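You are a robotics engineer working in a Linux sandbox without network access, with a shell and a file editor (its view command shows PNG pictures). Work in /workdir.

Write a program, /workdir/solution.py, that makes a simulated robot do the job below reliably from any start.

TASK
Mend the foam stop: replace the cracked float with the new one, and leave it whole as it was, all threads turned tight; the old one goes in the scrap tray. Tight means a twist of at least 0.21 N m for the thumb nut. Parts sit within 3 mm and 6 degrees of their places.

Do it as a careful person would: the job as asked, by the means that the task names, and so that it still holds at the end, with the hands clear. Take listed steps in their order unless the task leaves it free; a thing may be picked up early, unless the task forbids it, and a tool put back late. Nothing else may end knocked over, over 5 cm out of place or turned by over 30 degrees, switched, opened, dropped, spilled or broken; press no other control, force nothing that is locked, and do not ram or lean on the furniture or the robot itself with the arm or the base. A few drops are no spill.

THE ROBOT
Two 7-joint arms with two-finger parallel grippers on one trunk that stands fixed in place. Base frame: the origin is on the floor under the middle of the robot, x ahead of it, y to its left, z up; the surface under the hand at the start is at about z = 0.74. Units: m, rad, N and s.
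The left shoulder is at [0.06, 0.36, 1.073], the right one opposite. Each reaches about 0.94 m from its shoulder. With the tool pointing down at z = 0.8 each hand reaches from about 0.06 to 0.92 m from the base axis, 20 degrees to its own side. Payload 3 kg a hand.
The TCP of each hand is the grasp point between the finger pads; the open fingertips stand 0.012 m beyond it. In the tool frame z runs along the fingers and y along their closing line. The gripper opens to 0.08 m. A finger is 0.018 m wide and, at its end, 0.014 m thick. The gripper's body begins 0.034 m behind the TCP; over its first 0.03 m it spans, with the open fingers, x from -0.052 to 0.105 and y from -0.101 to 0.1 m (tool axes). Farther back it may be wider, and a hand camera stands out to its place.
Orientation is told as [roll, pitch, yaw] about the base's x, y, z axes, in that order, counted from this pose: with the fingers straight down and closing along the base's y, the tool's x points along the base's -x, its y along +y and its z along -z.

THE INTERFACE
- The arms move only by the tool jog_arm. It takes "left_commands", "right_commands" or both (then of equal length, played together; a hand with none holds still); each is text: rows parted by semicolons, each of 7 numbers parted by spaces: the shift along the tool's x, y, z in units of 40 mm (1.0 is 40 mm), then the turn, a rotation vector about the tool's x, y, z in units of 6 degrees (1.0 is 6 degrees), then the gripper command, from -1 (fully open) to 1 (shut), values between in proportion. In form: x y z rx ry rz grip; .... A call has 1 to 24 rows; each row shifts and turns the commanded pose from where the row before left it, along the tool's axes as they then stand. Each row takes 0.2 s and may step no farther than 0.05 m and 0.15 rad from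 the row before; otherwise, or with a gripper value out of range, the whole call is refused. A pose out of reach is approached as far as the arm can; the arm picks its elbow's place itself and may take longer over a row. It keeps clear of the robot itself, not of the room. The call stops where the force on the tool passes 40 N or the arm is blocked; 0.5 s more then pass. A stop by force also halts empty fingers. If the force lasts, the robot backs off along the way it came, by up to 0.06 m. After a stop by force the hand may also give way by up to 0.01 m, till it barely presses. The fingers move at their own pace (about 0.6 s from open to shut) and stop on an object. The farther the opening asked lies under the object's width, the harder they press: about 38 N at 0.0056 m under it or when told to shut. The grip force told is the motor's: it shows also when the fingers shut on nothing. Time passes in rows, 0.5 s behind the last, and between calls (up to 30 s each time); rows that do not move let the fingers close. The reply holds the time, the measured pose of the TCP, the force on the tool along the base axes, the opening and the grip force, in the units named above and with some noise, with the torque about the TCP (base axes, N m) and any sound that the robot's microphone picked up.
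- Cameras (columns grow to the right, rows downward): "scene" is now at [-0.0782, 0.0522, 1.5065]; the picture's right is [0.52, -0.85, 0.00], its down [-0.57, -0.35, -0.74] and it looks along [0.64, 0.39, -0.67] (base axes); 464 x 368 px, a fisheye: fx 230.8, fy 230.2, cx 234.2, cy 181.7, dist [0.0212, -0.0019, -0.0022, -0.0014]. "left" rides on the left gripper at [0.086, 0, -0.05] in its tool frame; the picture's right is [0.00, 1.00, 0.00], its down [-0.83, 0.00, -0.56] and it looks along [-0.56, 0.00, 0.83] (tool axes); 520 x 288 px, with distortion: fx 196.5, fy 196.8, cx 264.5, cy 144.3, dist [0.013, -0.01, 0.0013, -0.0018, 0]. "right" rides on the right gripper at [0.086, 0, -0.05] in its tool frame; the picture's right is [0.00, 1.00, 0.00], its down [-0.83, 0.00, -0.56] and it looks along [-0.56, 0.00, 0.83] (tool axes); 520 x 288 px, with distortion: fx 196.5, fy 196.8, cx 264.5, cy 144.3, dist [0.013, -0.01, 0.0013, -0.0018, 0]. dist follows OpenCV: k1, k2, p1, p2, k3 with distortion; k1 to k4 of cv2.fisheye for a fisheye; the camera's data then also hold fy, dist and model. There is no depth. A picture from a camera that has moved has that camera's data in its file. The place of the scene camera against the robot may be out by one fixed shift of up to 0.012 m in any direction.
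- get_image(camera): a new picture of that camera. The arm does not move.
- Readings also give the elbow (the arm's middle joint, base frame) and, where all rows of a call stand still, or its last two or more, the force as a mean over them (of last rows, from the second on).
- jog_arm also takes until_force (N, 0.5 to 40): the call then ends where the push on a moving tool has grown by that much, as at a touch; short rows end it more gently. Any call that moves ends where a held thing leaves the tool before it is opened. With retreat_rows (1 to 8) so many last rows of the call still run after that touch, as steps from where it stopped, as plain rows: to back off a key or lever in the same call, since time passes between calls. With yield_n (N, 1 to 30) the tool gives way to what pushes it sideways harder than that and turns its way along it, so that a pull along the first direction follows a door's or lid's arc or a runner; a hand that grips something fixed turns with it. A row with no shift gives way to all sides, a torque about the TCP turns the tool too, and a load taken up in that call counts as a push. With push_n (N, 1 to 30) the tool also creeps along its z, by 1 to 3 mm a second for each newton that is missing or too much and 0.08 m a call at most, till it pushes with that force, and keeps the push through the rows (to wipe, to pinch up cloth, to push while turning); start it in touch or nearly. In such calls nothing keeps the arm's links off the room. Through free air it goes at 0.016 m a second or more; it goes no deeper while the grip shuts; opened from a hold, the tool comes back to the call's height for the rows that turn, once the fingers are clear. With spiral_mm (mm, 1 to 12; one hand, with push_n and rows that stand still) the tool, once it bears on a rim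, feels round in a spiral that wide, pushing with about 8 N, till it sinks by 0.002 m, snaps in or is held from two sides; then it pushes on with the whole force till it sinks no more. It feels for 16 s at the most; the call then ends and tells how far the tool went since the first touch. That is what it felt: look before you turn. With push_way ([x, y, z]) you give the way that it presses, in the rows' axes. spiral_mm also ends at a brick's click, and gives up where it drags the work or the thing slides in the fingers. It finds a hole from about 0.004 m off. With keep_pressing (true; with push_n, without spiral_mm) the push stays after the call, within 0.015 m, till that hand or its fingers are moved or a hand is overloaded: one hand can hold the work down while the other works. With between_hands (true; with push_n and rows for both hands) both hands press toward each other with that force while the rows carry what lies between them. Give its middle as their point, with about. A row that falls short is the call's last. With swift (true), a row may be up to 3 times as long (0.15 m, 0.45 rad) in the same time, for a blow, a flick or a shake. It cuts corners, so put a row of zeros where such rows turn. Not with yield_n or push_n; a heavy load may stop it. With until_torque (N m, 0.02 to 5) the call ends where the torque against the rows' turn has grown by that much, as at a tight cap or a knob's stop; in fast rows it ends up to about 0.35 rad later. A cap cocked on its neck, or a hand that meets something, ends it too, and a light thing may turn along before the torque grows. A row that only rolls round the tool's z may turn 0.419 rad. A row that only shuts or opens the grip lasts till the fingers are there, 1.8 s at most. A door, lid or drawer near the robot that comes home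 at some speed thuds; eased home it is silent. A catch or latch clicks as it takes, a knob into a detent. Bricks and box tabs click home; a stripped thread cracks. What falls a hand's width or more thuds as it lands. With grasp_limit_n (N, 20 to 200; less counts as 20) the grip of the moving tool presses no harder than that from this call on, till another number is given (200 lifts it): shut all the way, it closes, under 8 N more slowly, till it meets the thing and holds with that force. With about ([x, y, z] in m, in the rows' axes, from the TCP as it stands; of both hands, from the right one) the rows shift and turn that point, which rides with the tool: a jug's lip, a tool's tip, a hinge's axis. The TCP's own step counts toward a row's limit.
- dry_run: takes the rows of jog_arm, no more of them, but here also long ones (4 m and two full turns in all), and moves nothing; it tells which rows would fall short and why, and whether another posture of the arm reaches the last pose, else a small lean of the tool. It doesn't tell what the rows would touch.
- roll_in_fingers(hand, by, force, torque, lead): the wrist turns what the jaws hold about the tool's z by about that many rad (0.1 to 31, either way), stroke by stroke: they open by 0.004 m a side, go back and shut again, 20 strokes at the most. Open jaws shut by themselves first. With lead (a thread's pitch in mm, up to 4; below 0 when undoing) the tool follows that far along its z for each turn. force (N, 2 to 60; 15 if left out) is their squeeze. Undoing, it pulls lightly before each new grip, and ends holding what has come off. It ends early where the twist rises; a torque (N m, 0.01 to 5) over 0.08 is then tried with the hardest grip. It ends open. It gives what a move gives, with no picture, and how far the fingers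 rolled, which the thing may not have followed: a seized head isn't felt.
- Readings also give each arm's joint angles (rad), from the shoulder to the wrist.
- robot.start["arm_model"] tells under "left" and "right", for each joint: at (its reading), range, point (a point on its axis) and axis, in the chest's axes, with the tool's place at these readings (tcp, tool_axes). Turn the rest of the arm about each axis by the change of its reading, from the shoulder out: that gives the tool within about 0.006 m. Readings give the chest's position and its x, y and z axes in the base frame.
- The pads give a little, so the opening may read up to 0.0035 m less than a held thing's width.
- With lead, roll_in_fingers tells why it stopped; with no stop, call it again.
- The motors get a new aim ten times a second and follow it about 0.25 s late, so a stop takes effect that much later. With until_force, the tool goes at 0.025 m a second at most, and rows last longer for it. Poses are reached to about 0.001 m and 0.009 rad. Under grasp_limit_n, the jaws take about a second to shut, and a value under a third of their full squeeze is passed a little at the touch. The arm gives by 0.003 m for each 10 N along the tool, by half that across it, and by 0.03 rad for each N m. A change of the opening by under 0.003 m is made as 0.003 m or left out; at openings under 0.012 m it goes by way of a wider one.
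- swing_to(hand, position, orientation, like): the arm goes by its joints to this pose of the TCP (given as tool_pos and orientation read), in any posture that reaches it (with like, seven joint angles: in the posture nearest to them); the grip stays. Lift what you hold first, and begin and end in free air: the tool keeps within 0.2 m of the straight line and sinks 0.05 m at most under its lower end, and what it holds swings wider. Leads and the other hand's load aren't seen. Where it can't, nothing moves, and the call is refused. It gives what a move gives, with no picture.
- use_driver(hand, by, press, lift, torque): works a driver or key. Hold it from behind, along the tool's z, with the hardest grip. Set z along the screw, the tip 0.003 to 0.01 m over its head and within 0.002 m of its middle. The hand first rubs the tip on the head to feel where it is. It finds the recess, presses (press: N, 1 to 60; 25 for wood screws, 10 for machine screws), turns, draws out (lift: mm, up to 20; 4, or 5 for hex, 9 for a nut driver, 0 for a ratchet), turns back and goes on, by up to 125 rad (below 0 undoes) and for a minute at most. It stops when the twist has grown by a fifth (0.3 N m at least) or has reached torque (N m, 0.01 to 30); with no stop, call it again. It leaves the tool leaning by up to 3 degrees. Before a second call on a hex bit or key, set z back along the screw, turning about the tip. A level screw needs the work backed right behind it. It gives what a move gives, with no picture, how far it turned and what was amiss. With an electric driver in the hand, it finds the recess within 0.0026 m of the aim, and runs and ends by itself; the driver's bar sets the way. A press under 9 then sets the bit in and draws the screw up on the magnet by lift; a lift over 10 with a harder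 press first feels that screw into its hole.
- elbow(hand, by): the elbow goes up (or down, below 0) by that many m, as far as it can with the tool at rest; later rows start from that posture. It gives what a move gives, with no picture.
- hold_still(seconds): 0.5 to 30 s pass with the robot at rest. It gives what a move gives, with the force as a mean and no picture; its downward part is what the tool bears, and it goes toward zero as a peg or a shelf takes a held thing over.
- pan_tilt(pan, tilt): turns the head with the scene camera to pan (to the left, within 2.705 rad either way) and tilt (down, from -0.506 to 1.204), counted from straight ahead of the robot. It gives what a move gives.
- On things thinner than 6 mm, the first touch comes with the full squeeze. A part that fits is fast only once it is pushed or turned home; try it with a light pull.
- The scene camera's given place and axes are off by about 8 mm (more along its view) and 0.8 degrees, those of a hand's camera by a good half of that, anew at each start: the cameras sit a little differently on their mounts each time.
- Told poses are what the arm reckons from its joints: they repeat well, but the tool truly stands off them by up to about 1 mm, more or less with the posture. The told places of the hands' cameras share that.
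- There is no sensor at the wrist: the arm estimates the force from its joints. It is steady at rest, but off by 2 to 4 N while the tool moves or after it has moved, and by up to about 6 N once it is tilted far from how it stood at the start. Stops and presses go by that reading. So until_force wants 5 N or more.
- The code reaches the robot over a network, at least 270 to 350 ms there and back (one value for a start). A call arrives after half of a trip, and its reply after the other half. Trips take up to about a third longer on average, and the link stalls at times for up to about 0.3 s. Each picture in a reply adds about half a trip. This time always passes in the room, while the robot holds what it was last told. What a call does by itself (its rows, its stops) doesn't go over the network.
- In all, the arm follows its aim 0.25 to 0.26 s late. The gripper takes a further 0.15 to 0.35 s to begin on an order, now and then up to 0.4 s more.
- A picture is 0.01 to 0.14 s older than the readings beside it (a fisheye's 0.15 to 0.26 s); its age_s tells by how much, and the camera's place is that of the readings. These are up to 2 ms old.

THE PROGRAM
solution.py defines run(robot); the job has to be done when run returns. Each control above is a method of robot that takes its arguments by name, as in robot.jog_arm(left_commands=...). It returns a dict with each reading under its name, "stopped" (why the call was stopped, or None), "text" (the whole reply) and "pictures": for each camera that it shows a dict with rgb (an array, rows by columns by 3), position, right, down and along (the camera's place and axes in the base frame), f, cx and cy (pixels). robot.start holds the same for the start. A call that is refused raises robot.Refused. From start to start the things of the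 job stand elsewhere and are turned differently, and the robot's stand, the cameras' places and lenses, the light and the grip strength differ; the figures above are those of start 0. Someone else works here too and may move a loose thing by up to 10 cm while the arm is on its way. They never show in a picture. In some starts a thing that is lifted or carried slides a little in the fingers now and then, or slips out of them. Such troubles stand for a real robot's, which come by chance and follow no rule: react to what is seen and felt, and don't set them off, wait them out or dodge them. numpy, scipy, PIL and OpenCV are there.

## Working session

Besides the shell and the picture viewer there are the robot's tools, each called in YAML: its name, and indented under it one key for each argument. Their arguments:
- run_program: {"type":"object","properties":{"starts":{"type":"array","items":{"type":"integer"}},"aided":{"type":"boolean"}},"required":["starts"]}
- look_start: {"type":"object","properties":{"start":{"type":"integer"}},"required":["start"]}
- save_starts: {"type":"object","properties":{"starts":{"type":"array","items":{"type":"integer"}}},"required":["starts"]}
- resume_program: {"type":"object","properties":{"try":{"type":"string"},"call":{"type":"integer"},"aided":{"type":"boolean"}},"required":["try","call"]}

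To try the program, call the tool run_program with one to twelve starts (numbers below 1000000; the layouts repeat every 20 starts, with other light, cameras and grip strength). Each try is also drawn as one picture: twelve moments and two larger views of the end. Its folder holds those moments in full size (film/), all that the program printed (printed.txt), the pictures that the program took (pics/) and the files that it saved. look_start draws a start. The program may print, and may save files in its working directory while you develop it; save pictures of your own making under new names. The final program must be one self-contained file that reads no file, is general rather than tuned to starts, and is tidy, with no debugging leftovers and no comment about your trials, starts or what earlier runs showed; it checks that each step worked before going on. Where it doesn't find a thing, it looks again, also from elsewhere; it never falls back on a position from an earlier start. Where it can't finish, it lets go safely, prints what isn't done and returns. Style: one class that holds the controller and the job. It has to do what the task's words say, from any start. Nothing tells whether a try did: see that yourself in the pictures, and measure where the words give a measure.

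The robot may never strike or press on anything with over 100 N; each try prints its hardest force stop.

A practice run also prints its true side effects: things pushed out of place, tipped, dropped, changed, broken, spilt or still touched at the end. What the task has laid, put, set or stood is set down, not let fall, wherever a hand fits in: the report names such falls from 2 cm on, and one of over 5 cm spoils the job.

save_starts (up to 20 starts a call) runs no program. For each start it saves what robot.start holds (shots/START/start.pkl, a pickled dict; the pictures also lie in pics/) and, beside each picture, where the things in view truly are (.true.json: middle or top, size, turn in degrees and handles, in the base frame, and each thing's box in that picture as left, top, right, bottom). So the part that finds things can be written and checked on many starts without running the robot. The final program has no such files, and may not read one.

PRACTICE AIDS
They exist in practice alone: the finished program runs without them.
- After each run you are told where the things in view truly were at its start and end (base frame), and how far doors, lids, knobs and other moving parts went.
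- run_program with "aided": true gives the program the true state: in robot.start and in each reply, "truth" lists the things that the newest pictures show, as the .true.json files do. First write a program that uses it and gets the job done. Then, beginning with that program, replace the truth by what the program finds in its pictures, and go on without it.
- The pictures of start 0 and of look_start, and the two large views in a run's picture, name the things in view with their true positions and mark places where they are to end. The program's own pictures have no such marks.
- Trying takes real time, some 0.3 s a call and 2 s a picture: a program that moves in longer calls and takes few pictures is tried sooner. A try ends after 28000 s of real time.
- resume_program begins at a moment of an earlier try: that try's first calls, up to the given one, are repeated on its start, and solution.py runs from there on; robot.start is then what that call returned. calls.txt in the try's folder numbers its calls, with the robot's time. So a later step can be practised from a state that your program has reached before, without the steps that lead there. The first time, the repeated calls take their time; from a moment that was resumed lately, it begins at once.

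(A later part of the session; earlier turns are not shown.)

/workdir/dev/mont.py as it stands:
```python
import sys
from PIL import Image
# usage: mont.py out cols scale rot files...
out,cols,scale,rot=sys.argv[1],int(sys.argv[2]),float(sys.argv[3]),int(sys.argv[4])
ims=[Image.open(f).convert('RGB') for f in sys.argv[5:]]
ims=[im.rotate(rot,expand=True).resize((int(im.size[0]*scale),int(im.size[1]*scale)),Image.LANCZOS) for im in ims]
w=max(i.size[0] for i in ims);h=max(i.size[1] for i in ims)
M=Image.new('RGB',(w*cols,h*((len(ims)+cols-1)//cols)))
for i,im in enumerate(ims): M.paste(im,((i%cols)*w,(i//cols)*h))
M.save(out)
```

```bash
cd /workdir; cat > dev/lib1.py <<'EOF'
import numpy as np, cv2, time
from scipy.spatial.transform import Rotation as Rot
R0=np.diag([-1.,1.,-1.]); Z=np.array([0,0,1.])
SH={'left':np.array([0.06,0.36]),'right':np.array([0.06,-0.36])}
def rot(rpy): return Rot.from_euler('xyz',rpy).as_matrix()@R0
def wrap(a): return (a+np.pi)%(2*np.pi)-np.pi
def att(yaw,tilt):
    # tilt>0: camera on top (fingers point to the camera's side)
    return Rot.from_euler('z',yaw).as_matrix()@R0@Rot.from_euler('y',tilt).as_matrix()
def G(op): return 1-2*op/0.08
class Ctl:
    def __init__(s,robot):
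        s.r=robot; s.last=robot.start
        s.grip={h:(1. if s.last[h+'_grasp_force']>3 else max(-1,G(s.last[h+'_opening']))) for h in SH}
    def pose(s,h): return np.array(s.last[h+'_tool_pos']),rot(s.last[h+'_orientation'])
    def angles(s,h):
        p,R=s.pose(h); y=R[:,1]; yaw=np.arctan2(-y[0],y[1])
        M=att(yaw,0).T@R; tilt=np.arctan2(M[0,2],M[2,2])
        w=p-0.2*R[:,2]; d=w[:2]-SH[h]; j7=s.last[h+'_joint angles'][6]
        est=np.arctan2(d[1],d[0])+(j7 if h=='left' else -j7)
        return est+wrap(yaw-est),tilt
    def call(s,name,**kw):
        r=getattr(s.r,name)(**kw)
        if 'left_tool_pos' in r: s.last=r
        return r
    def rows(s,h,p1,yaw=None,tilt=None,step=0.04,astep=0.13,grip=None):
        p0,R=s.pose(h); y0,t0=s.angles(h)
        yaw=y0 if yaw is None else yaw; tilt=t0 if tilt is None else tilt
        n=int(max(1,np.ceil(np.linalg.norm(p1-p0)/step),np.ceil(np.hypot(yaw-y0,tilt-t0)/astep)))
        g=s.grip[h] if grip is None else grip
        out=[]
        for i in range(1,n+1):
            Rn=att(y0+(yaw-y0)*i/n,t0+(tilt-t0)*i/n)
            out.append(list(R.T@((p1-p0)/n)/0.04)+list(Rot.from_matrix(R.T@Rn).as_rotvec()/np.radians(6))+[g]); R=Rn
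        return out
    def jog(s,h,rows,**kw):
        for i in range(0,len(rows),24):
            txt='; '.join(' '.join('%.5f'%v for v in r) for r in rows[i:i+24])
            r=s.call('jog_arm',**{h+'_commands':txt},**kw)
            s.grip[h]=rows[i:i+24][-1][6]
            if r['stopped']: break
        return r
    def move(s,h,p,yaw=None,tilt=None,step=0.04,astep=0.13,grip=None,**kw):
        p=np.array(p,float)
        r=s.jog(h,s.rows(h,p,yaw,tilt,step,astep,grip),**kw)
        s.show(h,'z%.4f'%p[2])
        if not r['stopped'] and not kw and np.linalg.norm(s.pose(h)[0]-p)>0.015: raise RuntimeError('short '+r['text'])
        return r
    def show(s,h,tag=''):
        r=s.last
        f=lambda v,k:' '.join(k%x for x in v)
        print('%.0f'%r['time_s'],h[0],tag,'>',f(r[h+'_tool_pos'],'%.4f'),'|',f(s.angles(h),'%.3f'),'F',f(r[h+'_ft_force'],'%.1f'),'T',f(r[h+'_ft_torque'],'%.2f'),'op',r[h+'_opening'],r[h+'_grasp_force'],' / '.join(extra(r))[:260])
    def setgrip(s,h,opening,n=1,**kw):
        r=s.jog(h,[[0,0,0,0,0,0,G(opening)]]*n,**kw); s.show(h,'grip %.4f'%opening); return r
    def pic(s,c,names=()):
        r=s.r.get_image(camera=c)
        T=r.get('truth',[])
        if isinstance(T,dict): T=T.get('things',[])
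        print('  pic',c,[(t['name'],t.get('centre'),t.get('tilt')) for t in T if any(n in t['name'] for n in names)])
        return r['pictures'][c]
def extra(r):
    return [l for l in r['text'].split('\n') if not l.startswith(('left_','right_','chest','head pan','time_s','left joints','right joints'))]
EOF
cat > dev/e4.py <<'EOF'
def run(robot):
    c=Ctl(robot)
    h='right'; A=np.array([0.5247,0.1,0])
    def putdown(xy,z,op,name):
        xy=np.array(list(xy)+[0])
        c.move(h,xy+Z*0.97,0,0); c.move(h,xy+Z*(z+0.008),0,0); 
        c.move(h,xy+Z*(z-0.006),0,0,step=0.002,until_force=6)
        c.setgrip(h,op)
        p,_=c.pose(h)
        c.move(h,p+Z*0.05,0,0); c.pic('right',[name])
        c.move(h,xy+Z*0.97,0,0,grip=-1)
    c.move('left',[0.525,0.29,0.966])
    c.move(h,A+Z*0.97,0,0)
    c.pic('right'); c.pic('left')
    putdown([0.42,-0.02],0.758,0.05,'nut')
    c.move(h,A+Z*0.95,0,0); c.pic('right')
    c.move(h,A+Z*0.878,0,0,step=0.02)
    c.setgrip(h,0,grasp_limit_n=40); c.pic('right')
    for i in range(4):
        c.move(h,A+Z*(0.881+0.003*i),0,0)
    c.pic('left',['head','tube'])
    c.move(h,A+Z*0.94,0,0,step=0.01); c.pic('right',['head','tube'])
    c.move(h,A+Z*0.97,0,0)
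    putdown([0.42,-0.12],0.761,0.08,'head')
    c.move(h,A+Z*0.95,0,0); c.pic('right'); c.pic('left')
    c.move(h,A+Z*0.88,0,0,step=0.02)
    c.move(h,A+Z*0.855,0,0,step=0.002,until_force=6)
    p,_=c.pose(h)
    z0=max(p[2]+0.002,0.857)
    c.move(h,A+Z*z0,0,0)
    c.setgrip(h,0,grasp_limit_n=40); c.pic('right')
    for i in range(4):
        c.move(h,A+Z*(z0+0.003+0.003*i),0,0)
    c.pic('left',['tube'])
    c.move(h,A+Z*0.995,0,0,step=0.01); c.pic('right',['tube','crack'])
    xy=np.array([0.42,-0.22,0])
    c.move(h,xy+Z*0.995,0,0)
    putdown([0.42,-0.22],z0-0.045,0.08,'tube')
    c.move(h,A+Z*0.95,0,0); c.pic('right'); c.pic('left')
EOF
cat > dev/mk.sh <<'EOF'
cat dev/lib1.py $1 | sed 's/^def run(robot)/def run0(robot)/' > solution.py
cat >> solution.py <<'EOT'
def run(robot):
    try: run0(robot)
    except Exception:
        import traceback; print(traceback.format_exc()[-900:])
    print('\n'*3000)
EOT
EOF
sh dev/mk.sh dev/e4.py
```

```text
(no output)
```

resume_program:
  try: "runs/005_start4"
  call: 28
  aided: true

```text
start 4: the program ran to its end; ended at 307 s after 58 calls; force stops 0; side effects: none; picture: runs/008_start4/film.png
truly, at the start (base frame, m): new float middle [0.406, 0.124, 0.759], turned 107.0 degrees; sight tube middle [0.525, 0.1, 0.825], turned -90.0 degrees; chamber head middle [0.525, 0.1, 0.87], turned -90.0 degrees; thumb nut middle [0.525, 0.1, 0.893], turned -90.0 degrees; cracked float middle [0.525, 0.1, 0.812], turned -90.0 degrees; fob scrap top [0.636, -0.088, 0.744], turned -102.0 degrees; scrap tray middle [0.636, -0.088, 0.754], turned -102.0 degrees; leaflet middle [0.789, 0.335, 0.873], turned -69.0 degrees
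truly, at the end (base frame, m): new float middle [0.406, 0.124, 0.759], turned 107.0 degrees; sight tube middle [0.42, -0.22, 0.78], turned -90.0 degrees; chamber head middle [0.42, -0.12, 0.753], turned -90.0 degrees; thumb nut middle [0.419, -0.019, 0.75], turned 75.0 degrees; cracked float middle [0.525, 0.1, 0.812], turned -90.0 degrees; fob scrap top [0.636, -0.088, 0.744], turned -102.0 degrees; leaflet middle [0.789, 0.335, 0.873], turned -69.0 degrees; scrap tray middle [0.636, -0.088, 0.754], turned -102.0 degrees
```

```bash
cd /workdir; grep -v '^$' runs/008_start4/printed.txt | cut -c1-200; ls runs/008_start4/pics/ | grep png | xargs; tail -1 runs/008_start4/calls.txt
```

```text
222 l z0.9660 > 0.5251 0.2896 0.9660 | -1.565 -0.712 F 0.6 -0.8 0.4 T 0.37 0.07 -0.19 op 0.0799 0.1 
231 r z0.9700 > 0.5241 0.1001 0.9691 | 0.007 -0.002 F -1.5 -1.6 -0.9 T 0.26 -0.26 0.03 op 0.0314 25.4 
  pic right []
  pic left []
234 r z0.9700 > 0.4193 -0.0198 0.9697 | -0.010 0.000 F -0.7 0.9 0.3 T -0.08 0.05 -0.10 op 0.0314 25.2 
236 r z0.7660 > 0.4197 -0.0201 0.7655 | -0.000 0.002 F -0.2 -0.2 0.7 T -0.20 -0.06 0.01 op 0.0311 25.1 
238 r z0.7520 > 0.4195 -0.0192 0.7585 | 0.000 0.002 F -1.6 -1.3 -0.6 T 0.02 -0.13 0.21 op 0.0311 25.0 stopped in row 6 (right hand): the force on the tool changed by as much as was asked; the commande
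240 r grip 0.0500 > 0.4196 -0.0193 0.7584 | 0.000 0.002 F -1.5 -1.4 -0.8 T 0.01 -0.12 0.23 op 0.0503 0.0 
241 r z0.8084 > 0.4193 -0.0196 0.8081 | 0.000 -0.002 F 0.3 -2.4 -1.5 T 0.32 0.14 -0.05 op 0.0503 0.1 
  pic right [('thumb nut', [0.419, -0.019, 0.75], 0)]
243 r z0.9700 > 0.4205 -0.0201 0.9708 | 0.000 -0.002 F -0.7 -0.5 0.0 T -0.01 -0.17 -0.14 op 0.0799 0.0 
245 r z0.9500 > 0.5240 0.1000 0.9499 | -0.000 0.000 F -0.1 -1.6 0.4 T 0.10 -0.16 -0.03 op 0.0799 0.1 
  pic right []
247 r z0.8780 > 0.5237 0.1001 0.8775 | 0.000 -0.002 F -1.9 -0.7 -0.5 T 0.04 -0.30 0.01 op 0.0799 0.1 
249 r grip 0.0000 > 0.5241 0.0999 0.8775 | 0.000 -0.002 F -1.6 -0.7 -0.5 T 0.04 -0.29 0.00 op 0.0536 35.3 
  pic right []
251 r z0.8810 > 0.5250 0.1005 0.8803 | 0.000 -0.002 F -0.2 -1.4 -1.2 T 0.08 -0.15 -0.11 op 0.0536 34.6 
252 r z0.8840 > 0.5244 0.0996 0.8845 | 0.000 0.002 F -1.7 -1.1 -2.3 T -0.01 -0.15 -0.10 op 0.0536 35.2 
253 r z0.8870 > 0.5248 0.1006 0.8868 | 0.000 0.003 F -1.1 -0.4 -0.4 T -0.05 -0.13 -0.12 op 0.0536 34.3 
254 r z0.8900 > 0.5251 0.0996 0.8905 | -0.000 0.002 F -0.5 -1.1 0.0 T 0.04 0.07 -0.11 op 0.0536 34.9 
  pic left [('sight tube', [0.525, 0.1, 0.825], 0), ('chamber head', [0.526, 0.1, 0.883], 1)]
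257 r z0.9400 > 0.5245 0.0998 0.9395 | 0.000 0.003 F -0.9 -1.2 -1.2 T 0.01 -0.07 -0.17 op 0.0536 34.5 
  pic right [('sight tube', [0.525, 0.1, 0.825], 0), ('chamber head', [0.525, 0.1, 0.932], 0)]
258 r z0.9700 > 0.5250 0.1002 0.9699 | 0.000 -0.004 F -1.3 -0.2 -1.9 T -0.10 -0.04 0.09 op 0.0536 35.3 
260 r z0.9700 > 0.4199 -0.1212 0.9707 | 0.002 -0.002 F -1.5 0.7 0.5 T -0.11 -0.09 -0.18 op 0.0536 34.9 
262 r z0.7690 > 0.4206 -0.1202 0.7688 | 0.002 0.000 F 0.2 -1.4 0.2 T 0.23 -0.03 0.07 op 0.0536 34.8 
265 r z0.7550 > 0.4205 -0.1198 0.7609 | 0.002 0.002 F 0.3 0.0 -0.2 T -0.11 0.02 0.02 op 0.0536 34.6 stopped in row 7 (right hand): the force on the tool changed by as much as was asked; the commanded 
266 r grip 0.0800 > 0.4200 -0.1201 0.7609 | 0.002 0.002 F 1.1 -0.2 -0.7 T -0.10 0.10 0.01 op 0.0795 0.1 
268 r z0.8109 > 0.4200 -0.1201 0.8105 | 0.002 -0.000 F 0.3 -0.6 -0.9 T -0.11 -0.01 -0.10 op 0.0795 0.1 
  pic right [('chamber head', [0.42, -0.12, 0.753], 0)]
270 r z0.9700 > 0.4193 -0.1208 0.9702 | -0.007 -0.004 F 0.5 -1.4 -2.1 T 0.11 0.14 -0.11 op 0.0795 0.1 
272 r z0.9500 > 0.5243 0.1002 0.9501 | 0.002 0.002 F -1.0 0.2 -0.4 T -0.01 -0.12 -0.07 op 0.0795 0.0 
  pic right []
  pic left []
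275 r z0.8800 > 0.5248 0.1007 0.8792 | 0.002 0.000 F 0.1 -0.4 -0.4 T 0.02 0.08 0.06 op 0.0795 0.1 
278 r z0.8550 > 0.5247 0.0990 0.8633 | 0.002 0.000 F -0.4 -1.2 0.9 T 0.06 0.08 -0.14 op 0.0795 0.0 stopped in row 11 (right hand): the force on the tool changed by as much as was asked; the commanded 
279 r z0.8653 > 0.5250 0.1009 0.8654 | 0.002 0.003 F -0.3 -2.2 -0.5 T 0.09 -0.03 -0.11 op 0.0795 0.2 
281 r grip 0.0000 > 0.5250 0.1007 0.8654 | 0.002 0.003 F -0.3 -2.2 -0.4 T 0.11 -0.03 -0.11 op 0.0503 35.2 
  pic right []
283 r z0.8683 > 0.5241 0.1000 0.8684 | -0.007 -0.005 F -0.6 -0.7 -0.9 T 0.05 0.06 -0.17 op 0.0503 34.3 
284 r z0.8713 > 0.5254 0.0996 0.8704 | 0.002 0.004 F -0.7 -1.0 -0.3 T 0.08 -0.04 -0.08 op 0.0503 35.0 
285 r z0.8743 > 0.5248 0.1001 0.8750 | 0.002 0.000 F 0.0 -0.8 -0.4 T 0.05 0.02 -0.10 op 0.0503 35.2 
286 r z0.8773 > 0.5244 0.1002 0.8775 | 0.003 -0.005 F -0.2 -1.9 0.4 T 0.10 -0.03 -0.17 op 0.0503 34.5 
  pic left [('sight tube', [0.525, 0.1, 0.837], 0)]
290 r z0.9950 > 0.5247 0.1001 0.9951 | -0.005 0.005 F -0.5 -1.7 -1.1 T 0.07 -0.03 -0.22 op 0.0503 35.0 
  pic right [('sight tube', [0.525, 0.1, 0.955], 0), ('cracked float', [0.525, 0.1, 0.812], 0)]
293 r z0.9950 > 0.4198 -0.2206 0.9954 | 0.003 -0.000 F 0.0 -0.4 -0.9 T 0.05 0.06 -0.02 op 0.0503 34.6 
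294 r z0.9700 > 0.4206 -0.2192 0.9710 | 0.003 -0.000 F -1.3 -1.9 1.6 T -0.01 -0.15 0.02 op 0.0503 35.1 
296 r z0.8283 > 0.4199 -0.2205 0.8282 | -0.005 -0.003 F -0.5 -0.2 0.0 T -0.09 0.01 -0.03 op 0.0503 35.0 
298 r z0.8143 > 0.4202 -0.2198 0.8206 | -0.005 -0.002 F -0.4 -1.4 0.4 T 0.14 0.06 0.06 op 0.0503 34.7 stopped in row 6 (right hand): the force on the tool changed by as much as was asked; the commande
300 r grip 0.0800 > 0.4202 -0.2198 0.8206 | -0.005 -0.002 F -0.1 -1.4 0.3 T 0.15 0.07 0.05 op 0.0799 0.1 
301 r z0.8706 > 0.4200 -0.2207 0.8706 | 0.004 0.004 F 0.9 -0.5 -0.2 T 0.04 0.06 -0.20 op 0.0799 0.1 
  pic right [('sight tube', [0.42, -0.22, 0.78], 0)]
303 r z0.9700 > 0.4201 -0.2193 0.9697 | 0.002 -0.002 F 0.7 0.5 -2.0 T -0.21 0.11 -0.12 op 0.0799 0.1 
306 r z0.9500 > 0.5257 0.1006 0.9494 | 0.001 -0.000 F -0.3 -2.0 1.0 T 0.22 -0.08 -0.06 op 0.0799 0.1 
  pic right []
  pic left []
040_right.png 045_right.png 046_left.png 052_right.png 056_right.png 059_right.png 064_left.png 067_right.png 074_right.png 078_right.png 079_left.png 084_right.png 089_left.png 092_right.png 099_right.png 103_right.png 104_left.png
86 306.6 s get_image
```

```bash
cd /workdir/runs/008_start4/pics; python3 ../../../dev/mont.py ../../../pics/a.png 3 1.15 180 045_right.png 052_right.png 056_right.png 059_right.png 067_right.png 074_right.png 078_right.png 084_right.png 092_right.png 099_right.png 103_right.png 104_left.png
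```

```text
(no output)
```

View /workdir/pics/a.png

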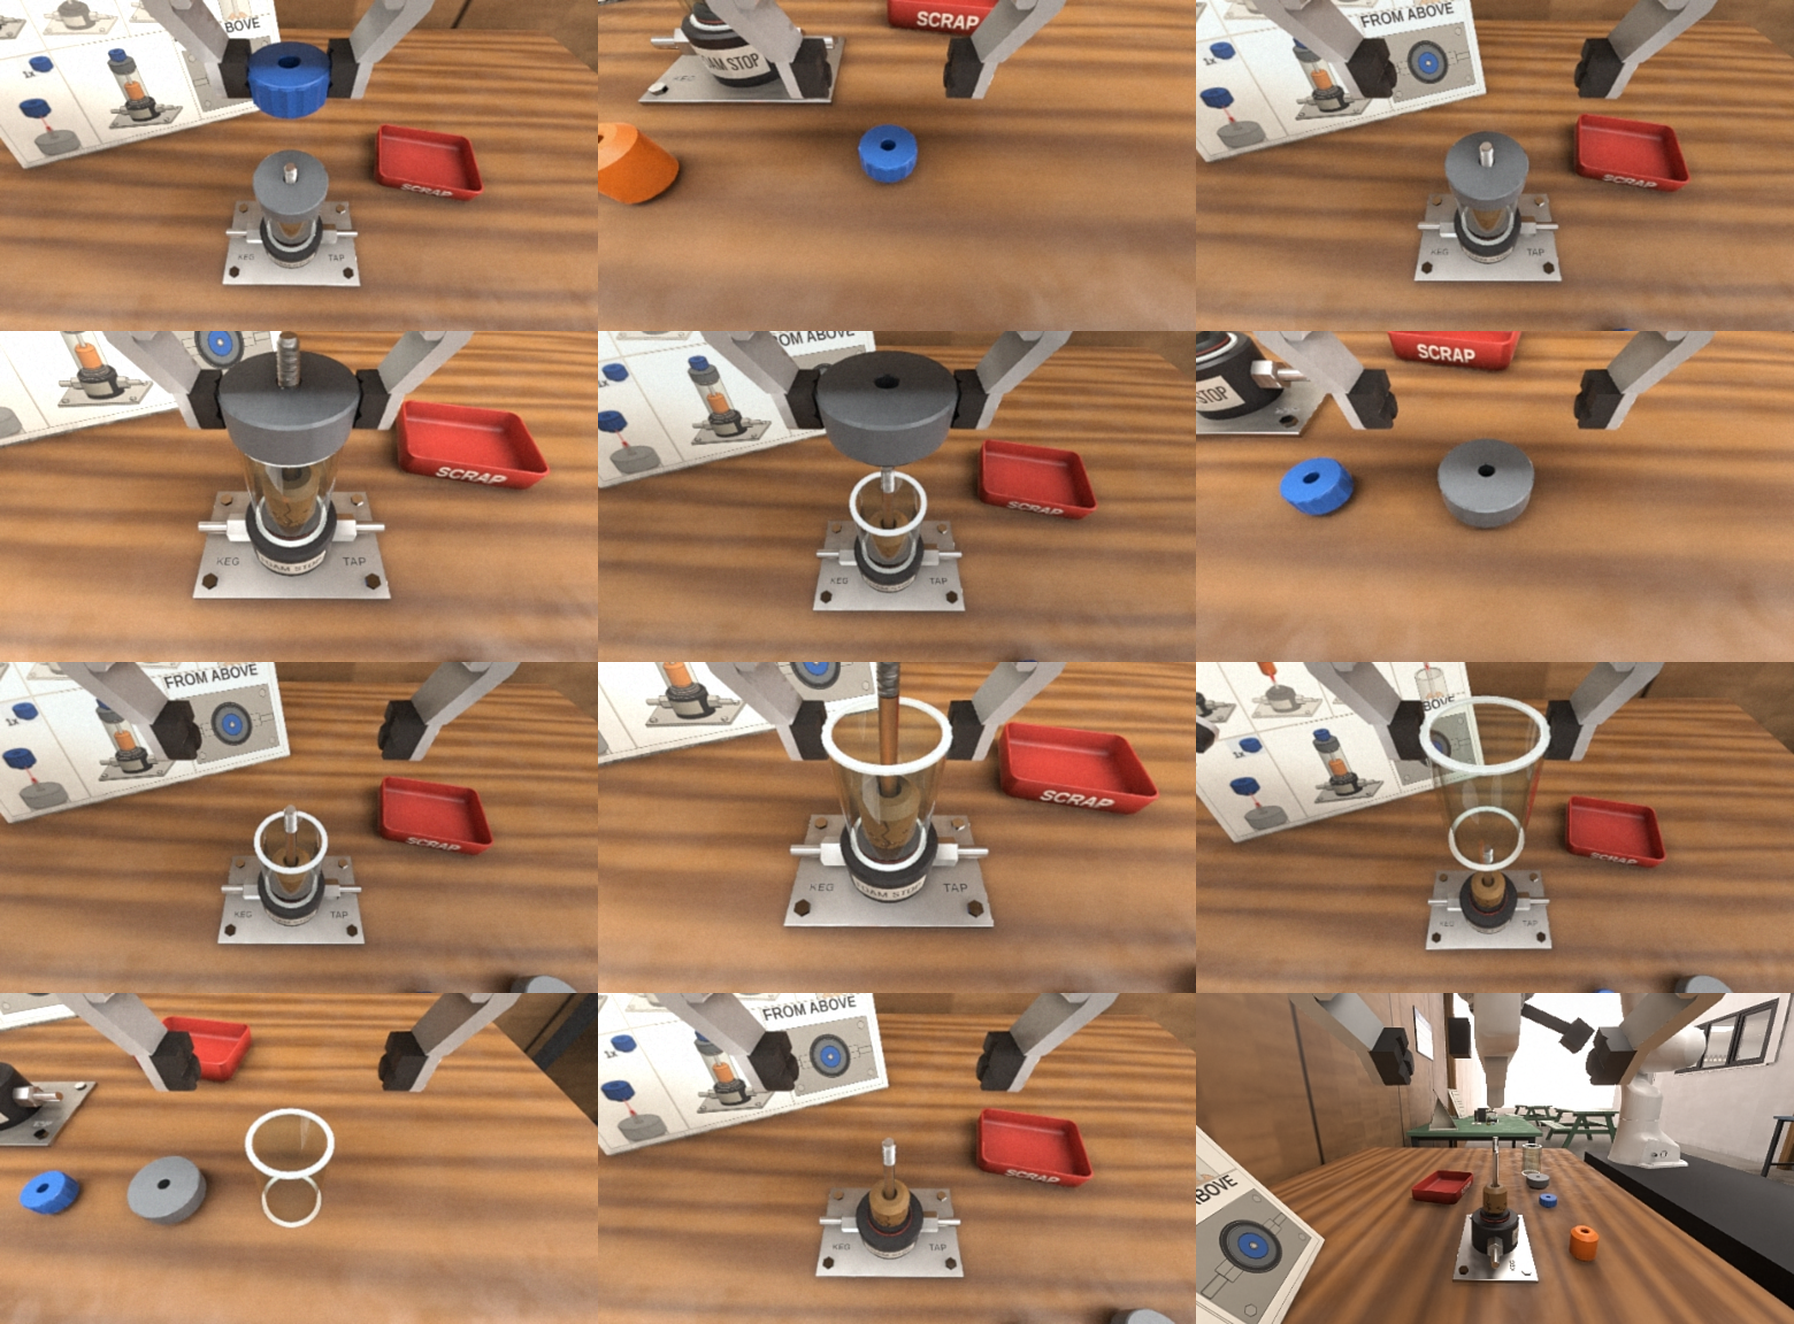

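```bash
cd /workdir; cat > dev/kin.py <<'EOF'
import pickle,sys
sys.path.insert(0,'dev')
from lib1 import *
S=pickle.load(open('shots/0/start.pkl','rb'))
class Arm:
    def __init__(s,h):
        m=S['arm_model'][h]; s.h=h
        s.at=np.array(m['at']); s.rng=np.array(m['range']); s.pt=np.array(m['point'])+[0,0,1.073]; s.ax=np.array(m['axis']); s.ax/=np.linalg.norm(s.ax,axis=1)[:,None]
        s.tcp=np.array(m['tcp'])+[0,0,1.073]; s.R=np.array(m['tool_axes']).T
    def fk(s,q):
        R=np.eye(3); t=np.zeros(3); P=[];A=[]
        for i in range(7):
            P.append(R@s.pt[i]+t); A.append(R@s.ax[i])
            r=cv2.Rodrigues(s.ax[i]*(q[i]-s.at[i]))[0]
            t=t+R@(s.pt[i]-r@s.pt[i]); R=R@r
        return R@s.tcp+t,R@s.R,np.array(P),np.array(A)
    def ik(s,p,Rt,q,it=30):
        mid=s.rng.mean(1); half=(s.rng[:,1]-s.rng[:,0])/2
        for k in range(it):
            x,R,P,A=s.fk(q)
            e=np.r_[p-x,0.3*cv2.Rodrigues(Rt@R.T)[0].ravel()]
            J=np.vstack([np.cross(A,x-P).T,0.3*A.T])
            Ji=J.T@np.linalg.inv(J@J.T+1e-4*np.eye(6))
            g=-((q-mid)/half)**5*0.3; g[2]-=0.05*q[2]
            q=np.clip(q+np.clip(Ji@e+(np.eye(7)-Ji@J)@g,-.3,.3),s.rng[:,0],s.rng[:,1])
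        x,R,P,A=s.fk(q)
        return q,np.linalg.norm(np.r_[p-x,0.3*cv2.Rodrigues(Rt@R.T)[0].ravel()]),np.linalg.svd(J)[1][-1],P
if __name__=='__main__':
    np.set_printoptions(precision=2,suppress=True,linewidth=200)
    a=Arm('right')
    for r in [0.35,0.45,0.55,0.65,0.75,0.85,0.92]:
      for z in [0.77,0.95]:
        line='r=%.2f z=%.2f '%(r,z)
        for rel in [-110,-90,60,90,120,150,180,195]:
            q=a.at.copy(); p=np.array([0.06+r,-0.36,z])
            p0=np.array([0.06+0.5,-0.36,1.0])
            for u in np.linspace(0,1,8): q,*_=a.ik(p0,att(np.radians(rel)*u,0),q,4)
            for u in np.linspace(0,1,8): q,e,sv,P=a.ik(p0+(p-p0)*u,att(np.radians(rel),np.radians(48)*u),q,8)
            m=np.minimum(q-a.rng[:,0],a.rng[:,1]-q)
            line+='| %d: %s '%(rel,'   --    ' if e>0.002 else '%.2f j%d %.2f'%(m.min(),m.argmin()+1,sv))
        print(line)
EOF
python3 dev/kin.py
```

```text
r=0.35 z=0.77 | -110: 0.37 j4 0.12 | -90: 0.46 j4 0.14 | 60: 0.61 j4 0.15 | 90: 0.46 j4 0.14 | 120: 0.32 j4 0.12 | 150: 0.22 j4 0.12 | 180:    --     | 195:    --     
r=0.35 z=0.95 | -110: 0.19 j4 0.13 | -90: 0.34 j4 0.16 | 60: 0.56 j4 0.17 | 90: 0.34 j4 0.16 | 120: 0.12 j4 0.11 | 150: 0.05 j4 0.05 | 180:    --     | 195:    --     
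r=0.45 z=0.77 | -110: 0.63 j4 0.12 | -90: 0.74 j4 0.14 | 60: 0.93 j4 0.14 | 90: 0.73 j4 0.14 | 120: 0.58 j4 0.12 | 150: 0.48 j5 0.11 | 180:    --     | 195:    --     
r=0.45 z=0.95 | -110: 0.48 j4 0.14 | -90: 0.64 j4 0.16 | 60: 0.89 j4 0.15 | 90: 0.64 j4 0.16 | 120: 0.42 j4 0.12 | 150: 0.35 j4 0.07 | 180:    --     | 195:    --     
r=0.55 z=0.77 | -110: 0.92 j4 0.13 | -90: 1.05 j2 0.14 | 60: 0.92 j2 0.12 | 90: 1.04 j2 0.14 | 120: 0.87 j4 0.11 | 150: 0.58 j5 0.09 | 180:    --     | 195:    --     
r=0.55 z=0.95 | -110: 0.79 j4 0.14 | -90: 0.97 j4 0.15 | 60: 1.25 j2 0.13 | 90: 0.97 j4 0.15 | 120: 0.72 j4 0.13 | 150: 0.65 j4 0.07 | 180: 0.03 j6 0.06 | 195:    --     
r=0.65 z=0.77 | -110: 0.93 j2 0.12 | -90: 0.84 j2 0.12 | 60: 0.62 j2 0.08 | 90: 0.83 j2 0.12 | 120: 0.95 j2 0.11 | 150: 0.79 j5 0.06 | 180:    --     | 195:    --     
r=0.65 z=0.95 | -110: 1.04 j7 0.13 | -90: 1.14 j7 0.12 | 60: 0.92 j2 0.08 | 90: 1.17 j2 0.12 | 120: 1.06 j4 0.12 | 150: 0.90 j6 0.07 | 180: 0.16 j6 0.06 | 195: 0.21 j6 0.04 
r=0.75 z=0.77 | -110: 0.68 j2 0.10 | -90: 0.49 j2 0.06 | 60:    --     | 90: 0.49 j2 0.06 | 120: 0.72 j2 0.10 | 150: 0.61 j6 0.04 | 180: 0.11 j6 0.08 | 195: 0.13 j6 0.05 
r=0.75 z=0.95 | -110: 0.88 j7 0.11 | -90: 0.82 j2 0.07 | 60:    --     | 90: 0.82 j2 0.07 | 120: 1.07 j2 0.11 | 150: 0.86 j6 0.07 | 180: 0.36 j6 0.04 | 195: 0.49 j6 0.04 
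r=0.85 z=0.77 | -110:    --     | -90:    --     | 60:    --     | 90:    --     | 120:    --     | 150: 0.45 j2 0.07 | 180: 0.42 j2 0.05 | 195: 0.27 j2 0.05 
r=0.85 z=0.95 | -110:    --     | -90:    --     | 60:    --     | 90:    --     | 120: 0.67 j2 0.06 | 150: 0.85 j2 0.08 | 180: 0.65 j6 0.07 | 195: 0.66 j2 0.08 
r=0.92 z=0.77 | -110:    --     | -90:    --     | 60:    --     | 90:    --     | 120:    --     | 150:    --     | 180:    --     | 195:    --     
r=0.92 z=0.95 | -110:    --     | -90:    --     | 60:    --     | 90:    --     | 120:    --     | 150:    --     | 180: 0.49 j2 0.04 | 195: 0.32 j7 0.04 
```

```bash
cd /workdir; cat > dev/e5.py <<'EOF'
def run(robot):
    c=Ctl(robot)
    h='right'; A=np.array([0.5247,0.1,0]); th=np.radians(50); yaw=2.87
    c.move('left',[0.5,0.36,1.05],-2.69,0.0)
    c.move(h,A+Z*0.96,yaw,0); c.pic(h)
    c.move(h,A+Z*0.95,yaw,th,grip=G(0.06)); c.pic(h)
    c.move(h,A+Z*0.91,yaw,th); c.pic(h)
    c.move(h,A+Z*0.821,yaw,th,step=0.005,until_force=8); c.pic(h)
    c.setgrip(h,0,grasp_limit_n=30); c.pic(h,['crack'])
    c.move(h,A+Z*0.935,yaw,th,step=0.006,until_force=12); c.pic(h,['crack'])
    c.move(h,A+Z*0.96,yaw,th)
    T=np.array([0.636,-0.088,0]); yt=0.44+2.09
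    c.move(h,T+Z*0.96,yt,th); c.move(h,T+Z*0.86,yt,th); c.pic(h)
    c.move(h,T+Z*0.785,yt,th)
    c.move(h,T+Z*0.765,yt,th,step=0.002,until_force=6); c.pic(h,['crack'])
    c.setgrip(h,0.05)
    c.move(h,T+Z*0.86,yt,th); c.pic(h,['crack'])
    c.move(h,[0.5,-0.3,1.05],0,0,grip=-1)
    h='left'; N=np.array([0.406,0.124,0]); yaw=-2.69; A=np.array([0.525,0.1,0])
    c.move(h,N+Z*0.97,yaw,th,grip=G(0.06))
    c.move(h,N+Z*0.83,yaw,th); c.pic(h)
    c.move(h,N+Z*0.768,yaw,th,step=0.005,until_force=8); c.pic(h)
    c.setgrip(h,0,grasp_limit_n=30); c.pic(h,['new'])
    c.move(h,N+Z*0.95,yaw,th)
    c.move(h,A+Z*0.95,yaw,th); c.pic(h,['new'])
    c.move(h,A+Z*0.932,yaw,th); c.pic(h,['new'])
    c.move(h,A+Z*0.90,yaw,th,step=0.002,until_force=6); c.pic(h,['new'])
    c.move(h,A+Z*0.815,yaw,th,step=0.005,until_force=8); c.pic(h,['new'])
    c.setgrip(h,0.05)
    c.move(h,A+Z*0.95,yaw,th,step=0.01); c.pic(h,['new'])
    c.move(h,[0.5,0.36,1.05],0,0.0,grip=-1)
EOF
sh dev/mk.sh dev/e5.py
```

```text
(no output)
```

resume_program:
  try: "runs/008_start4"
  call: 86
  aided: true

```text
start 4: the program ran to its end; ended at 391 s after 44 calls; force stops 0; side effects: none; picture: runs/009_start4/film.png
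truly, at the start (base frame, m): new float middle [0.406, 0.124, 0.759], turned 107.0 degrees; sight tube middle [0.525, 0.1, 0.825], turned -90.0 degrees; chamber head middle [0.525, 0.1, 0.87], turned -90.0 degrees; thumb nut middle [0.525, 0.1, 0.893], turned -90.0 degrees; cracked float middle [0.525, 0.1, 0.812], turned -90.0 degrees; fob scrap top [0.636, -0.088, 0.744], turned -102.0 degrees; scrap tray middle [0.636, -0.088, 0.754], turned -102.0 degrees; leaflet middle [0.789, 0.335, 0.873], turned -69.0 degrees
truly, at the end (base frame, m): new float middle [0.526, 0.1, 0.812], turned 103.0 degrees; sight tube middle [0.421, -0.219, 0.78], turned -90.0 degrees; chamber head middle [0.421, -0.12, 0.753], turned -90.0 degrees; thumb nut middle [0.419, -0.019, 0.75], turned 79.0 degrees; cracked float middle [0.637, -0.088, 0.763], turned -110.0 degrees; fob scrap top [0.636, -0.088, 0.744], turned -102.0 degrees; leaflet middle [0.789, 0.335, 0.873], turned -69.0 degrees; scrap tray middle [0.636, -0.088, 0.754], turned -102.0 degrees
```

```bash
cd /workdir; grep -v '^$' runs/009_start4/printed.txt | cut -c1-170; ls runs/009_start4/pics/ | grep png | xargs; tail -1 runs/009_start4/calls.txt
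```

```text
309 l z1.0500 > 0.5002 0.3596 1.0498 | -2.691 -0.002 F -1.0 -1.5 -0.4 T 0.38 -0.02 -0.18 op 0.0799 0.1 
315 r z0.9600 > 0.5251 0.1006 0.9611 | 2.875 -0.003 F -1.1 0.5 -1.1 T -0.07 -0.06 -0.06 op 0.0799 0.1 
  pic right []
318 r z0.9500 > 0.5250 0.0996 0.9501 | 2.869 0.873 F 1.6 -1.3 -3.0 T -0.14 -0.13 -0.12 op 0.0599 0.0 
  pic right []
320 r z0.9100 > 0.5251 0.0998 0.9104 | 2.868 0.874 F 0.0 -3.1 -0.7 T 0.13 -0.12 0.20 op 0.0599 0.1 
  pic right []
325 r z0.8210 > 0.5249 0.0995 0.8204 | 2.868 0.873 F 0.5 -3.7 -1.4 T 0.20 -0.17 0.21 op 0.0599 0.0 
  pic right []
327 r grip 0.0000 > 0.5247 0.0998 0.8204 | 2.869 0.873 F 1.0 -2.5 -1.9 T 0.15 -0.15 0.04 op 0.0326 27.7 
  pic right [('cracked float', [0.525, 0.1, 0.812], 0)]
333 r z0.9350 > 0.5253 0.0998 0.9358 | 2.871 0.873 F -0.2 -2.7 -3.2 T 0.07 -0.21 -0.03 op 0.0326 27.3 
  pic right [('cracked float', [0.525, 0.1, 0.928], 0)]
335 r z0.9600 > 0.5246 0.1002 0.9589 | 2.869 0.873 F 1.2 -3.9 -2.9 T 0.11 -0.18 0.12 op 0.0326 28.2 
337 r z0.9600 > 0.6360 -0.0879 0.9614 | 2.534 0.875 F -0.1 -2.5 -1.3 T -0.06 -0.14 -0.02 op 0.0326 27.5 
338 r z0.8600 > 0.6362 -0.0874 0.8601 | 2.530 0.876 F 0.4 -2.7 -1.6 T -0.03 -0.07 0.12 op 0.0326 27.3 
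  pic right []
340 r z0.7850 > 0.6355 -0.0879 0.7852 | 2.528 0.866 F -0.3 -1.3 -1.1 T 0.08 -0.07 -0.01 op 0.0326 27.5 
343 r z0.7650 > 0.6360 -0.0879 0.7712 | 2.529 0.869 F 1.7 -2.0 -0.9 T 0.10 0.04 0.14 op 0.0326 28.2 stopped in row 11 (right hand): the force on the tool changed by as mu
  pic right [('cracked float', [0.636, -0.088, 0.763], 0)]
345 r grip 0.0500 > 0.6360 -0.0878 0.7711 | 2.529 0.876 F 1.5 -1.7 -1.3 T 0.12 0.03 0.09 op 0.0496 0.0 
347 r z0.8600 > 0.6359 -0.0888 0.8599 | 2.532 0.866 F -0.9 -2.5 -2.5 T 0.01 -0.25 -0.02 op 0.0496 0.0 
  pic right [('cracked float', [0.637, -0.088, 0.763], 0)]
352 r z1.0500 > 0.4990 -0.2993 1.0500 | -0.003 -0.007 F 0.0 -0.4 -2.8 T -0.02 0.08 -0.08 op 0.0795 0.0 
355 l z0.9700 > 0.4065 0.1262 0.9697 | -2.692 0.872 F 0.1 -3.1 0.1 T 0.33 0.08 0.01 op 0.0599 0.1 
357 l z0.8300 > 0.4057 0.1244 0.8299 | -2.693 0.872 F -2.5 -3.1 1.5 T 0.17 0.04 -0.11 op 0.0599 0.0 
  pic left []
362 l z0.7680 > 0.4061 0.1239 0.7679 | -2.690 0.874 F -1.9 -3.9 1.4 T 0.40 -0.01 -0.05 op 0.0599 0.1 
  pic left []
364 l grip 0.0000 > 0.4060 0.1239 0.7678 | -2.681 0.874 F -1.7 -3.9 1.4 T 0.40 -0.01 -0.03 op 0.0329 27.3 
  pic left [('new float', [0.406, 0.124, 0.759], 0)]
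366 l z0.9500 > 0.4057 0.1243 0.9499 | -2.691 0.874 F -1.8 -4.3 0.1 T 0.45 0.14 -0.01 op 0.0329 27.7 
368 l z0.9500 > 0.5255 0.0997 0.9506 | -2.693 0.874 F -3.1 -2.8 1.6 T 0.03 0.02 -0.07 op 0.0329 27.0 
  pic left [('new float', [0.525, 0.1, 0.942], 0)]
370 l z0.9320 > 0.5250 0.0997 0.9315 | -2.692 0.876 F -1.1 -3.3 2.5 T 0.27 0.12 0.05 op 0.0329 27.1 
  pic left [('new float', [0.525, 0.1, 0.923], 0)]
374 l z0.9000 > 0.5250 0.0994 0.9008 | -2.693 0.866 F -1.4 -4.2 0.1 T 0.36 0.09 0.18 op 0.0329 27.7 
  pic left [('new float', [0.525, 0.1, 0.892], 1)]
380 l z0.8150 > 0.5255 0.0999 0.8207 | -2.684 0.875 F -1.4 -4.2 1.3 T 0.28 0.13 0.09 op 0.0326 26.2 stopped in row 18 (left hand): the force on the tool changed by as muc
  pic left [('new float', [0.526, 0.101, 0.812], 0)]
381 l grip 0.0500 > 0.5256 0.0999 0.8207 | -2.684 0.875 F -1.2 -4.1 1.6 T 0.27 0.14 0.08 op 0.0496 0.0 
385 l z0.9500 > 0.5252 0.0996 0.9496 | -2.693 0.873 F -2.6 -4.4 1.1 T 0.27 0.00 0.08 op 0.0496 0.1 
  pic left [('new float', [0.526, 0.1, 0.812], 0)]
391 l z1.0500 > 0.5005 0.3606 1.0511 | 0.005 0.003 F -1.8 -1.2 1.1 T 0.46 -0.21 -0.14 op 0.0795 0.0 
105_left.png 108_right.png 110_right.png 112_right.png 115_right.png 117_right.png 119_right.png 123_right.png 127_right.png 130_right.png 134_left.png 137_left.png 139_left.png 142_left.png 144_left.png 146_left.png 148_left.png 152_left.png
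130 390.6 s jog_arm
```

```bash
cd /workdir/runs/009_start4/pics; python3 ../../../dev/mont.py ../../../pics/a.png 3 1.15 0 108_right.png 110_right.png 112_right.png 117_right.png 119_right.png 130_right.png 134_left.png 139_left.png 142_left.png 144_left.png 146_left.png 152_left.png; cd /workdir
cat > dev/e6.py <<'EOF'
def run(robot):
    c=Ctl(robot)
    h='right'; A=np.array([0.5247,0.1,0])
    def pick(xy,z,op,name,top):
        xy=np.array(list(xy)+[0])
        c.move(h,xy+Z*0.97,0,0,grip=G(op)); c.move(h,xy+Z*(z+0.05),0,0); c.pic(h,[name])
        c.move(h,xy+Z*z,0,0,step=0.01)
        c.setgrip(h,0,grasp_limit_n=40); c.pic(h,[name])
        c.move(h,xy+Z*top,0,0); c.move(h,A+Z*top,0,0); c.pic(h,[name])
    def probe(offs,zs,ze,name):
        for d in offs:
            B=A+np.array([d[0],d[1],0])/1000
            c.move(h,B+Z*zs,0,0,step=0.01)
            print('off',d)
            c.move(h,B+Z*ze,0,0,step=0.002,until_force=6); c.pic(h,[name])
            p,_=c.pose(h); c.move(h,[p[0],p[1],zs],0,0,step=0.01)
    pick([0.4205,-0.2195],0.8205,0.08,'tube',0.995)
    c.move(h,A+Z*0.885,0,0,step=0.01)
    probe([(0,1.5),(0,2.5),(0,3.5)],0.885,0.862,'tube')
    c.move(h,A+Z*0.885,0,0); c.move(h,A+Z*0.86,0,0,step=0.002,until_force=6); c.setgrip(h,0.08); c.move(h,A+Z*0.97,0,0); c.pic(h,['tube'])
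    pick([0.4205,-0.12],0.761,0.08,'head',0.95)
    probe([(0,1.0),(0,2.0),(0,3.0)],0.925,0.874,'head')
    c.move(h,A+Z*0.925,0,0); c.move(h,A+Z*0.87,0,0,step=0.002,until_force=6); c.setgrip(h,0.08); c.move(h,A+Z*0.97,0,0); c.pic(h,['head'])
    pick([0.419,-0.019],0.754,0.06,'nut',0.95)
    probe([(0,1.0),(0,2.0),(0,3.0)],0.917,0.89,'nut')
    c.move(h,A+Z*0.917,0,0); c.move(h,A+Z*0.89,0,0,step=0.002,until_force=6); c.pic(h,['nut'])
    for i in range(5):
        r=c.call('roll_in_fingers',hand='right',by=31,force=15,lead=1.25,torque=0.3)
        c.show('right','roll'); c.pic(h,['nut'])
        if r['stopped']: break
EOF
sh dev/mk.sh dev/e6.py
```

```text
(no output)
```

View /workdir/pics/a.png

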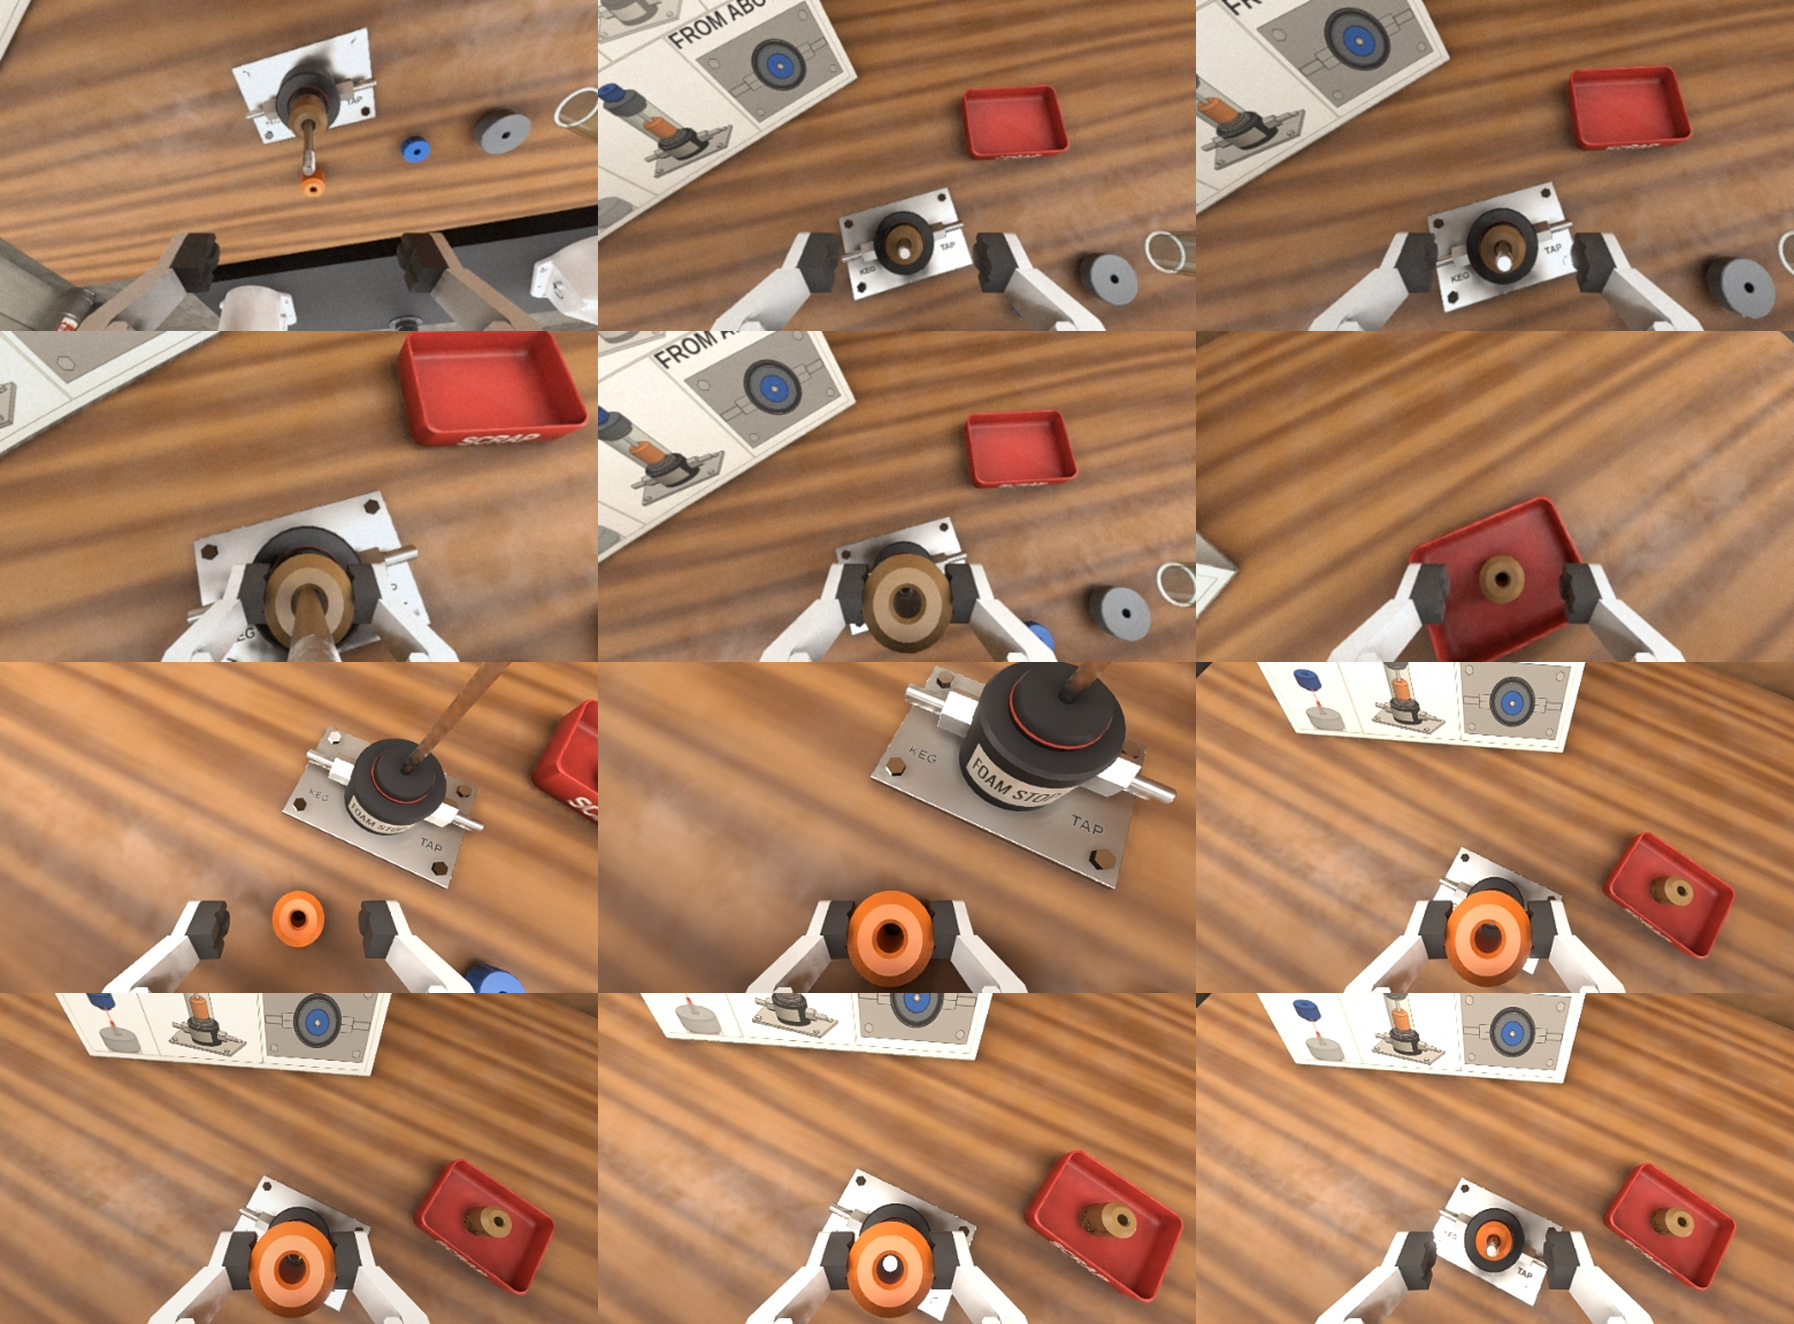

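resume_program:
  try: "runs/009_start4"
  call: 130
  aided: true

```text
start 4: the program ran to its end; ended at 675 s after 83 calls; force stops 1, the hardest at 45 N; side effects: none; picture: runs/010_start4/film.png
truly, at the start (base frame, m): new float middle [0.406, 0.124, 0.759], turned 107.0 degrees; sight tube middle [0.525, 0.1, 0.825], turned -90.0 degrees; chamber head middle [0.525, 0.1, 0.87], turned -90.0 degrees; thumb nut middle [0.525, 0.1, 0.893], turned -90.0 degrees; cracked float middle [0.525, 0.1, 0.812], turned -90.0 degrees; fob scrap top [0.636, -0.088, 0.744], turned -102.0 degrees; scrap tray middle [0.636, -0.088, 0.754], turned -102.0 degrees; leaflet middle [0.789, 0.335, 0.873], turned -69.0 degrees
truly, at the end (base frame, m): new float middle [0.526, 0.101, 0.812], turned 107.0 degrees; sight tube middle [0.525, 0.1, 0.825], turned -90.0 degrees; chamber head middle [0.429, -0.145, 0.753], turned -91.0 degrees; thumb nut middle [0.525, 0.1, 0.893], turned 77.0 degrees; cracked float middle [0.637, -0.088, 0.763], turned -110.0 degrees; fob scrap top [0.636, -0.088, 0.744], turned -102.0 degrees; scrap tray middle [0.636, -0.088, 0.754], turned -102.0 degrees; leaflet middle [0.789, 0.335, 0.873], turned -69.0 degrees
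```

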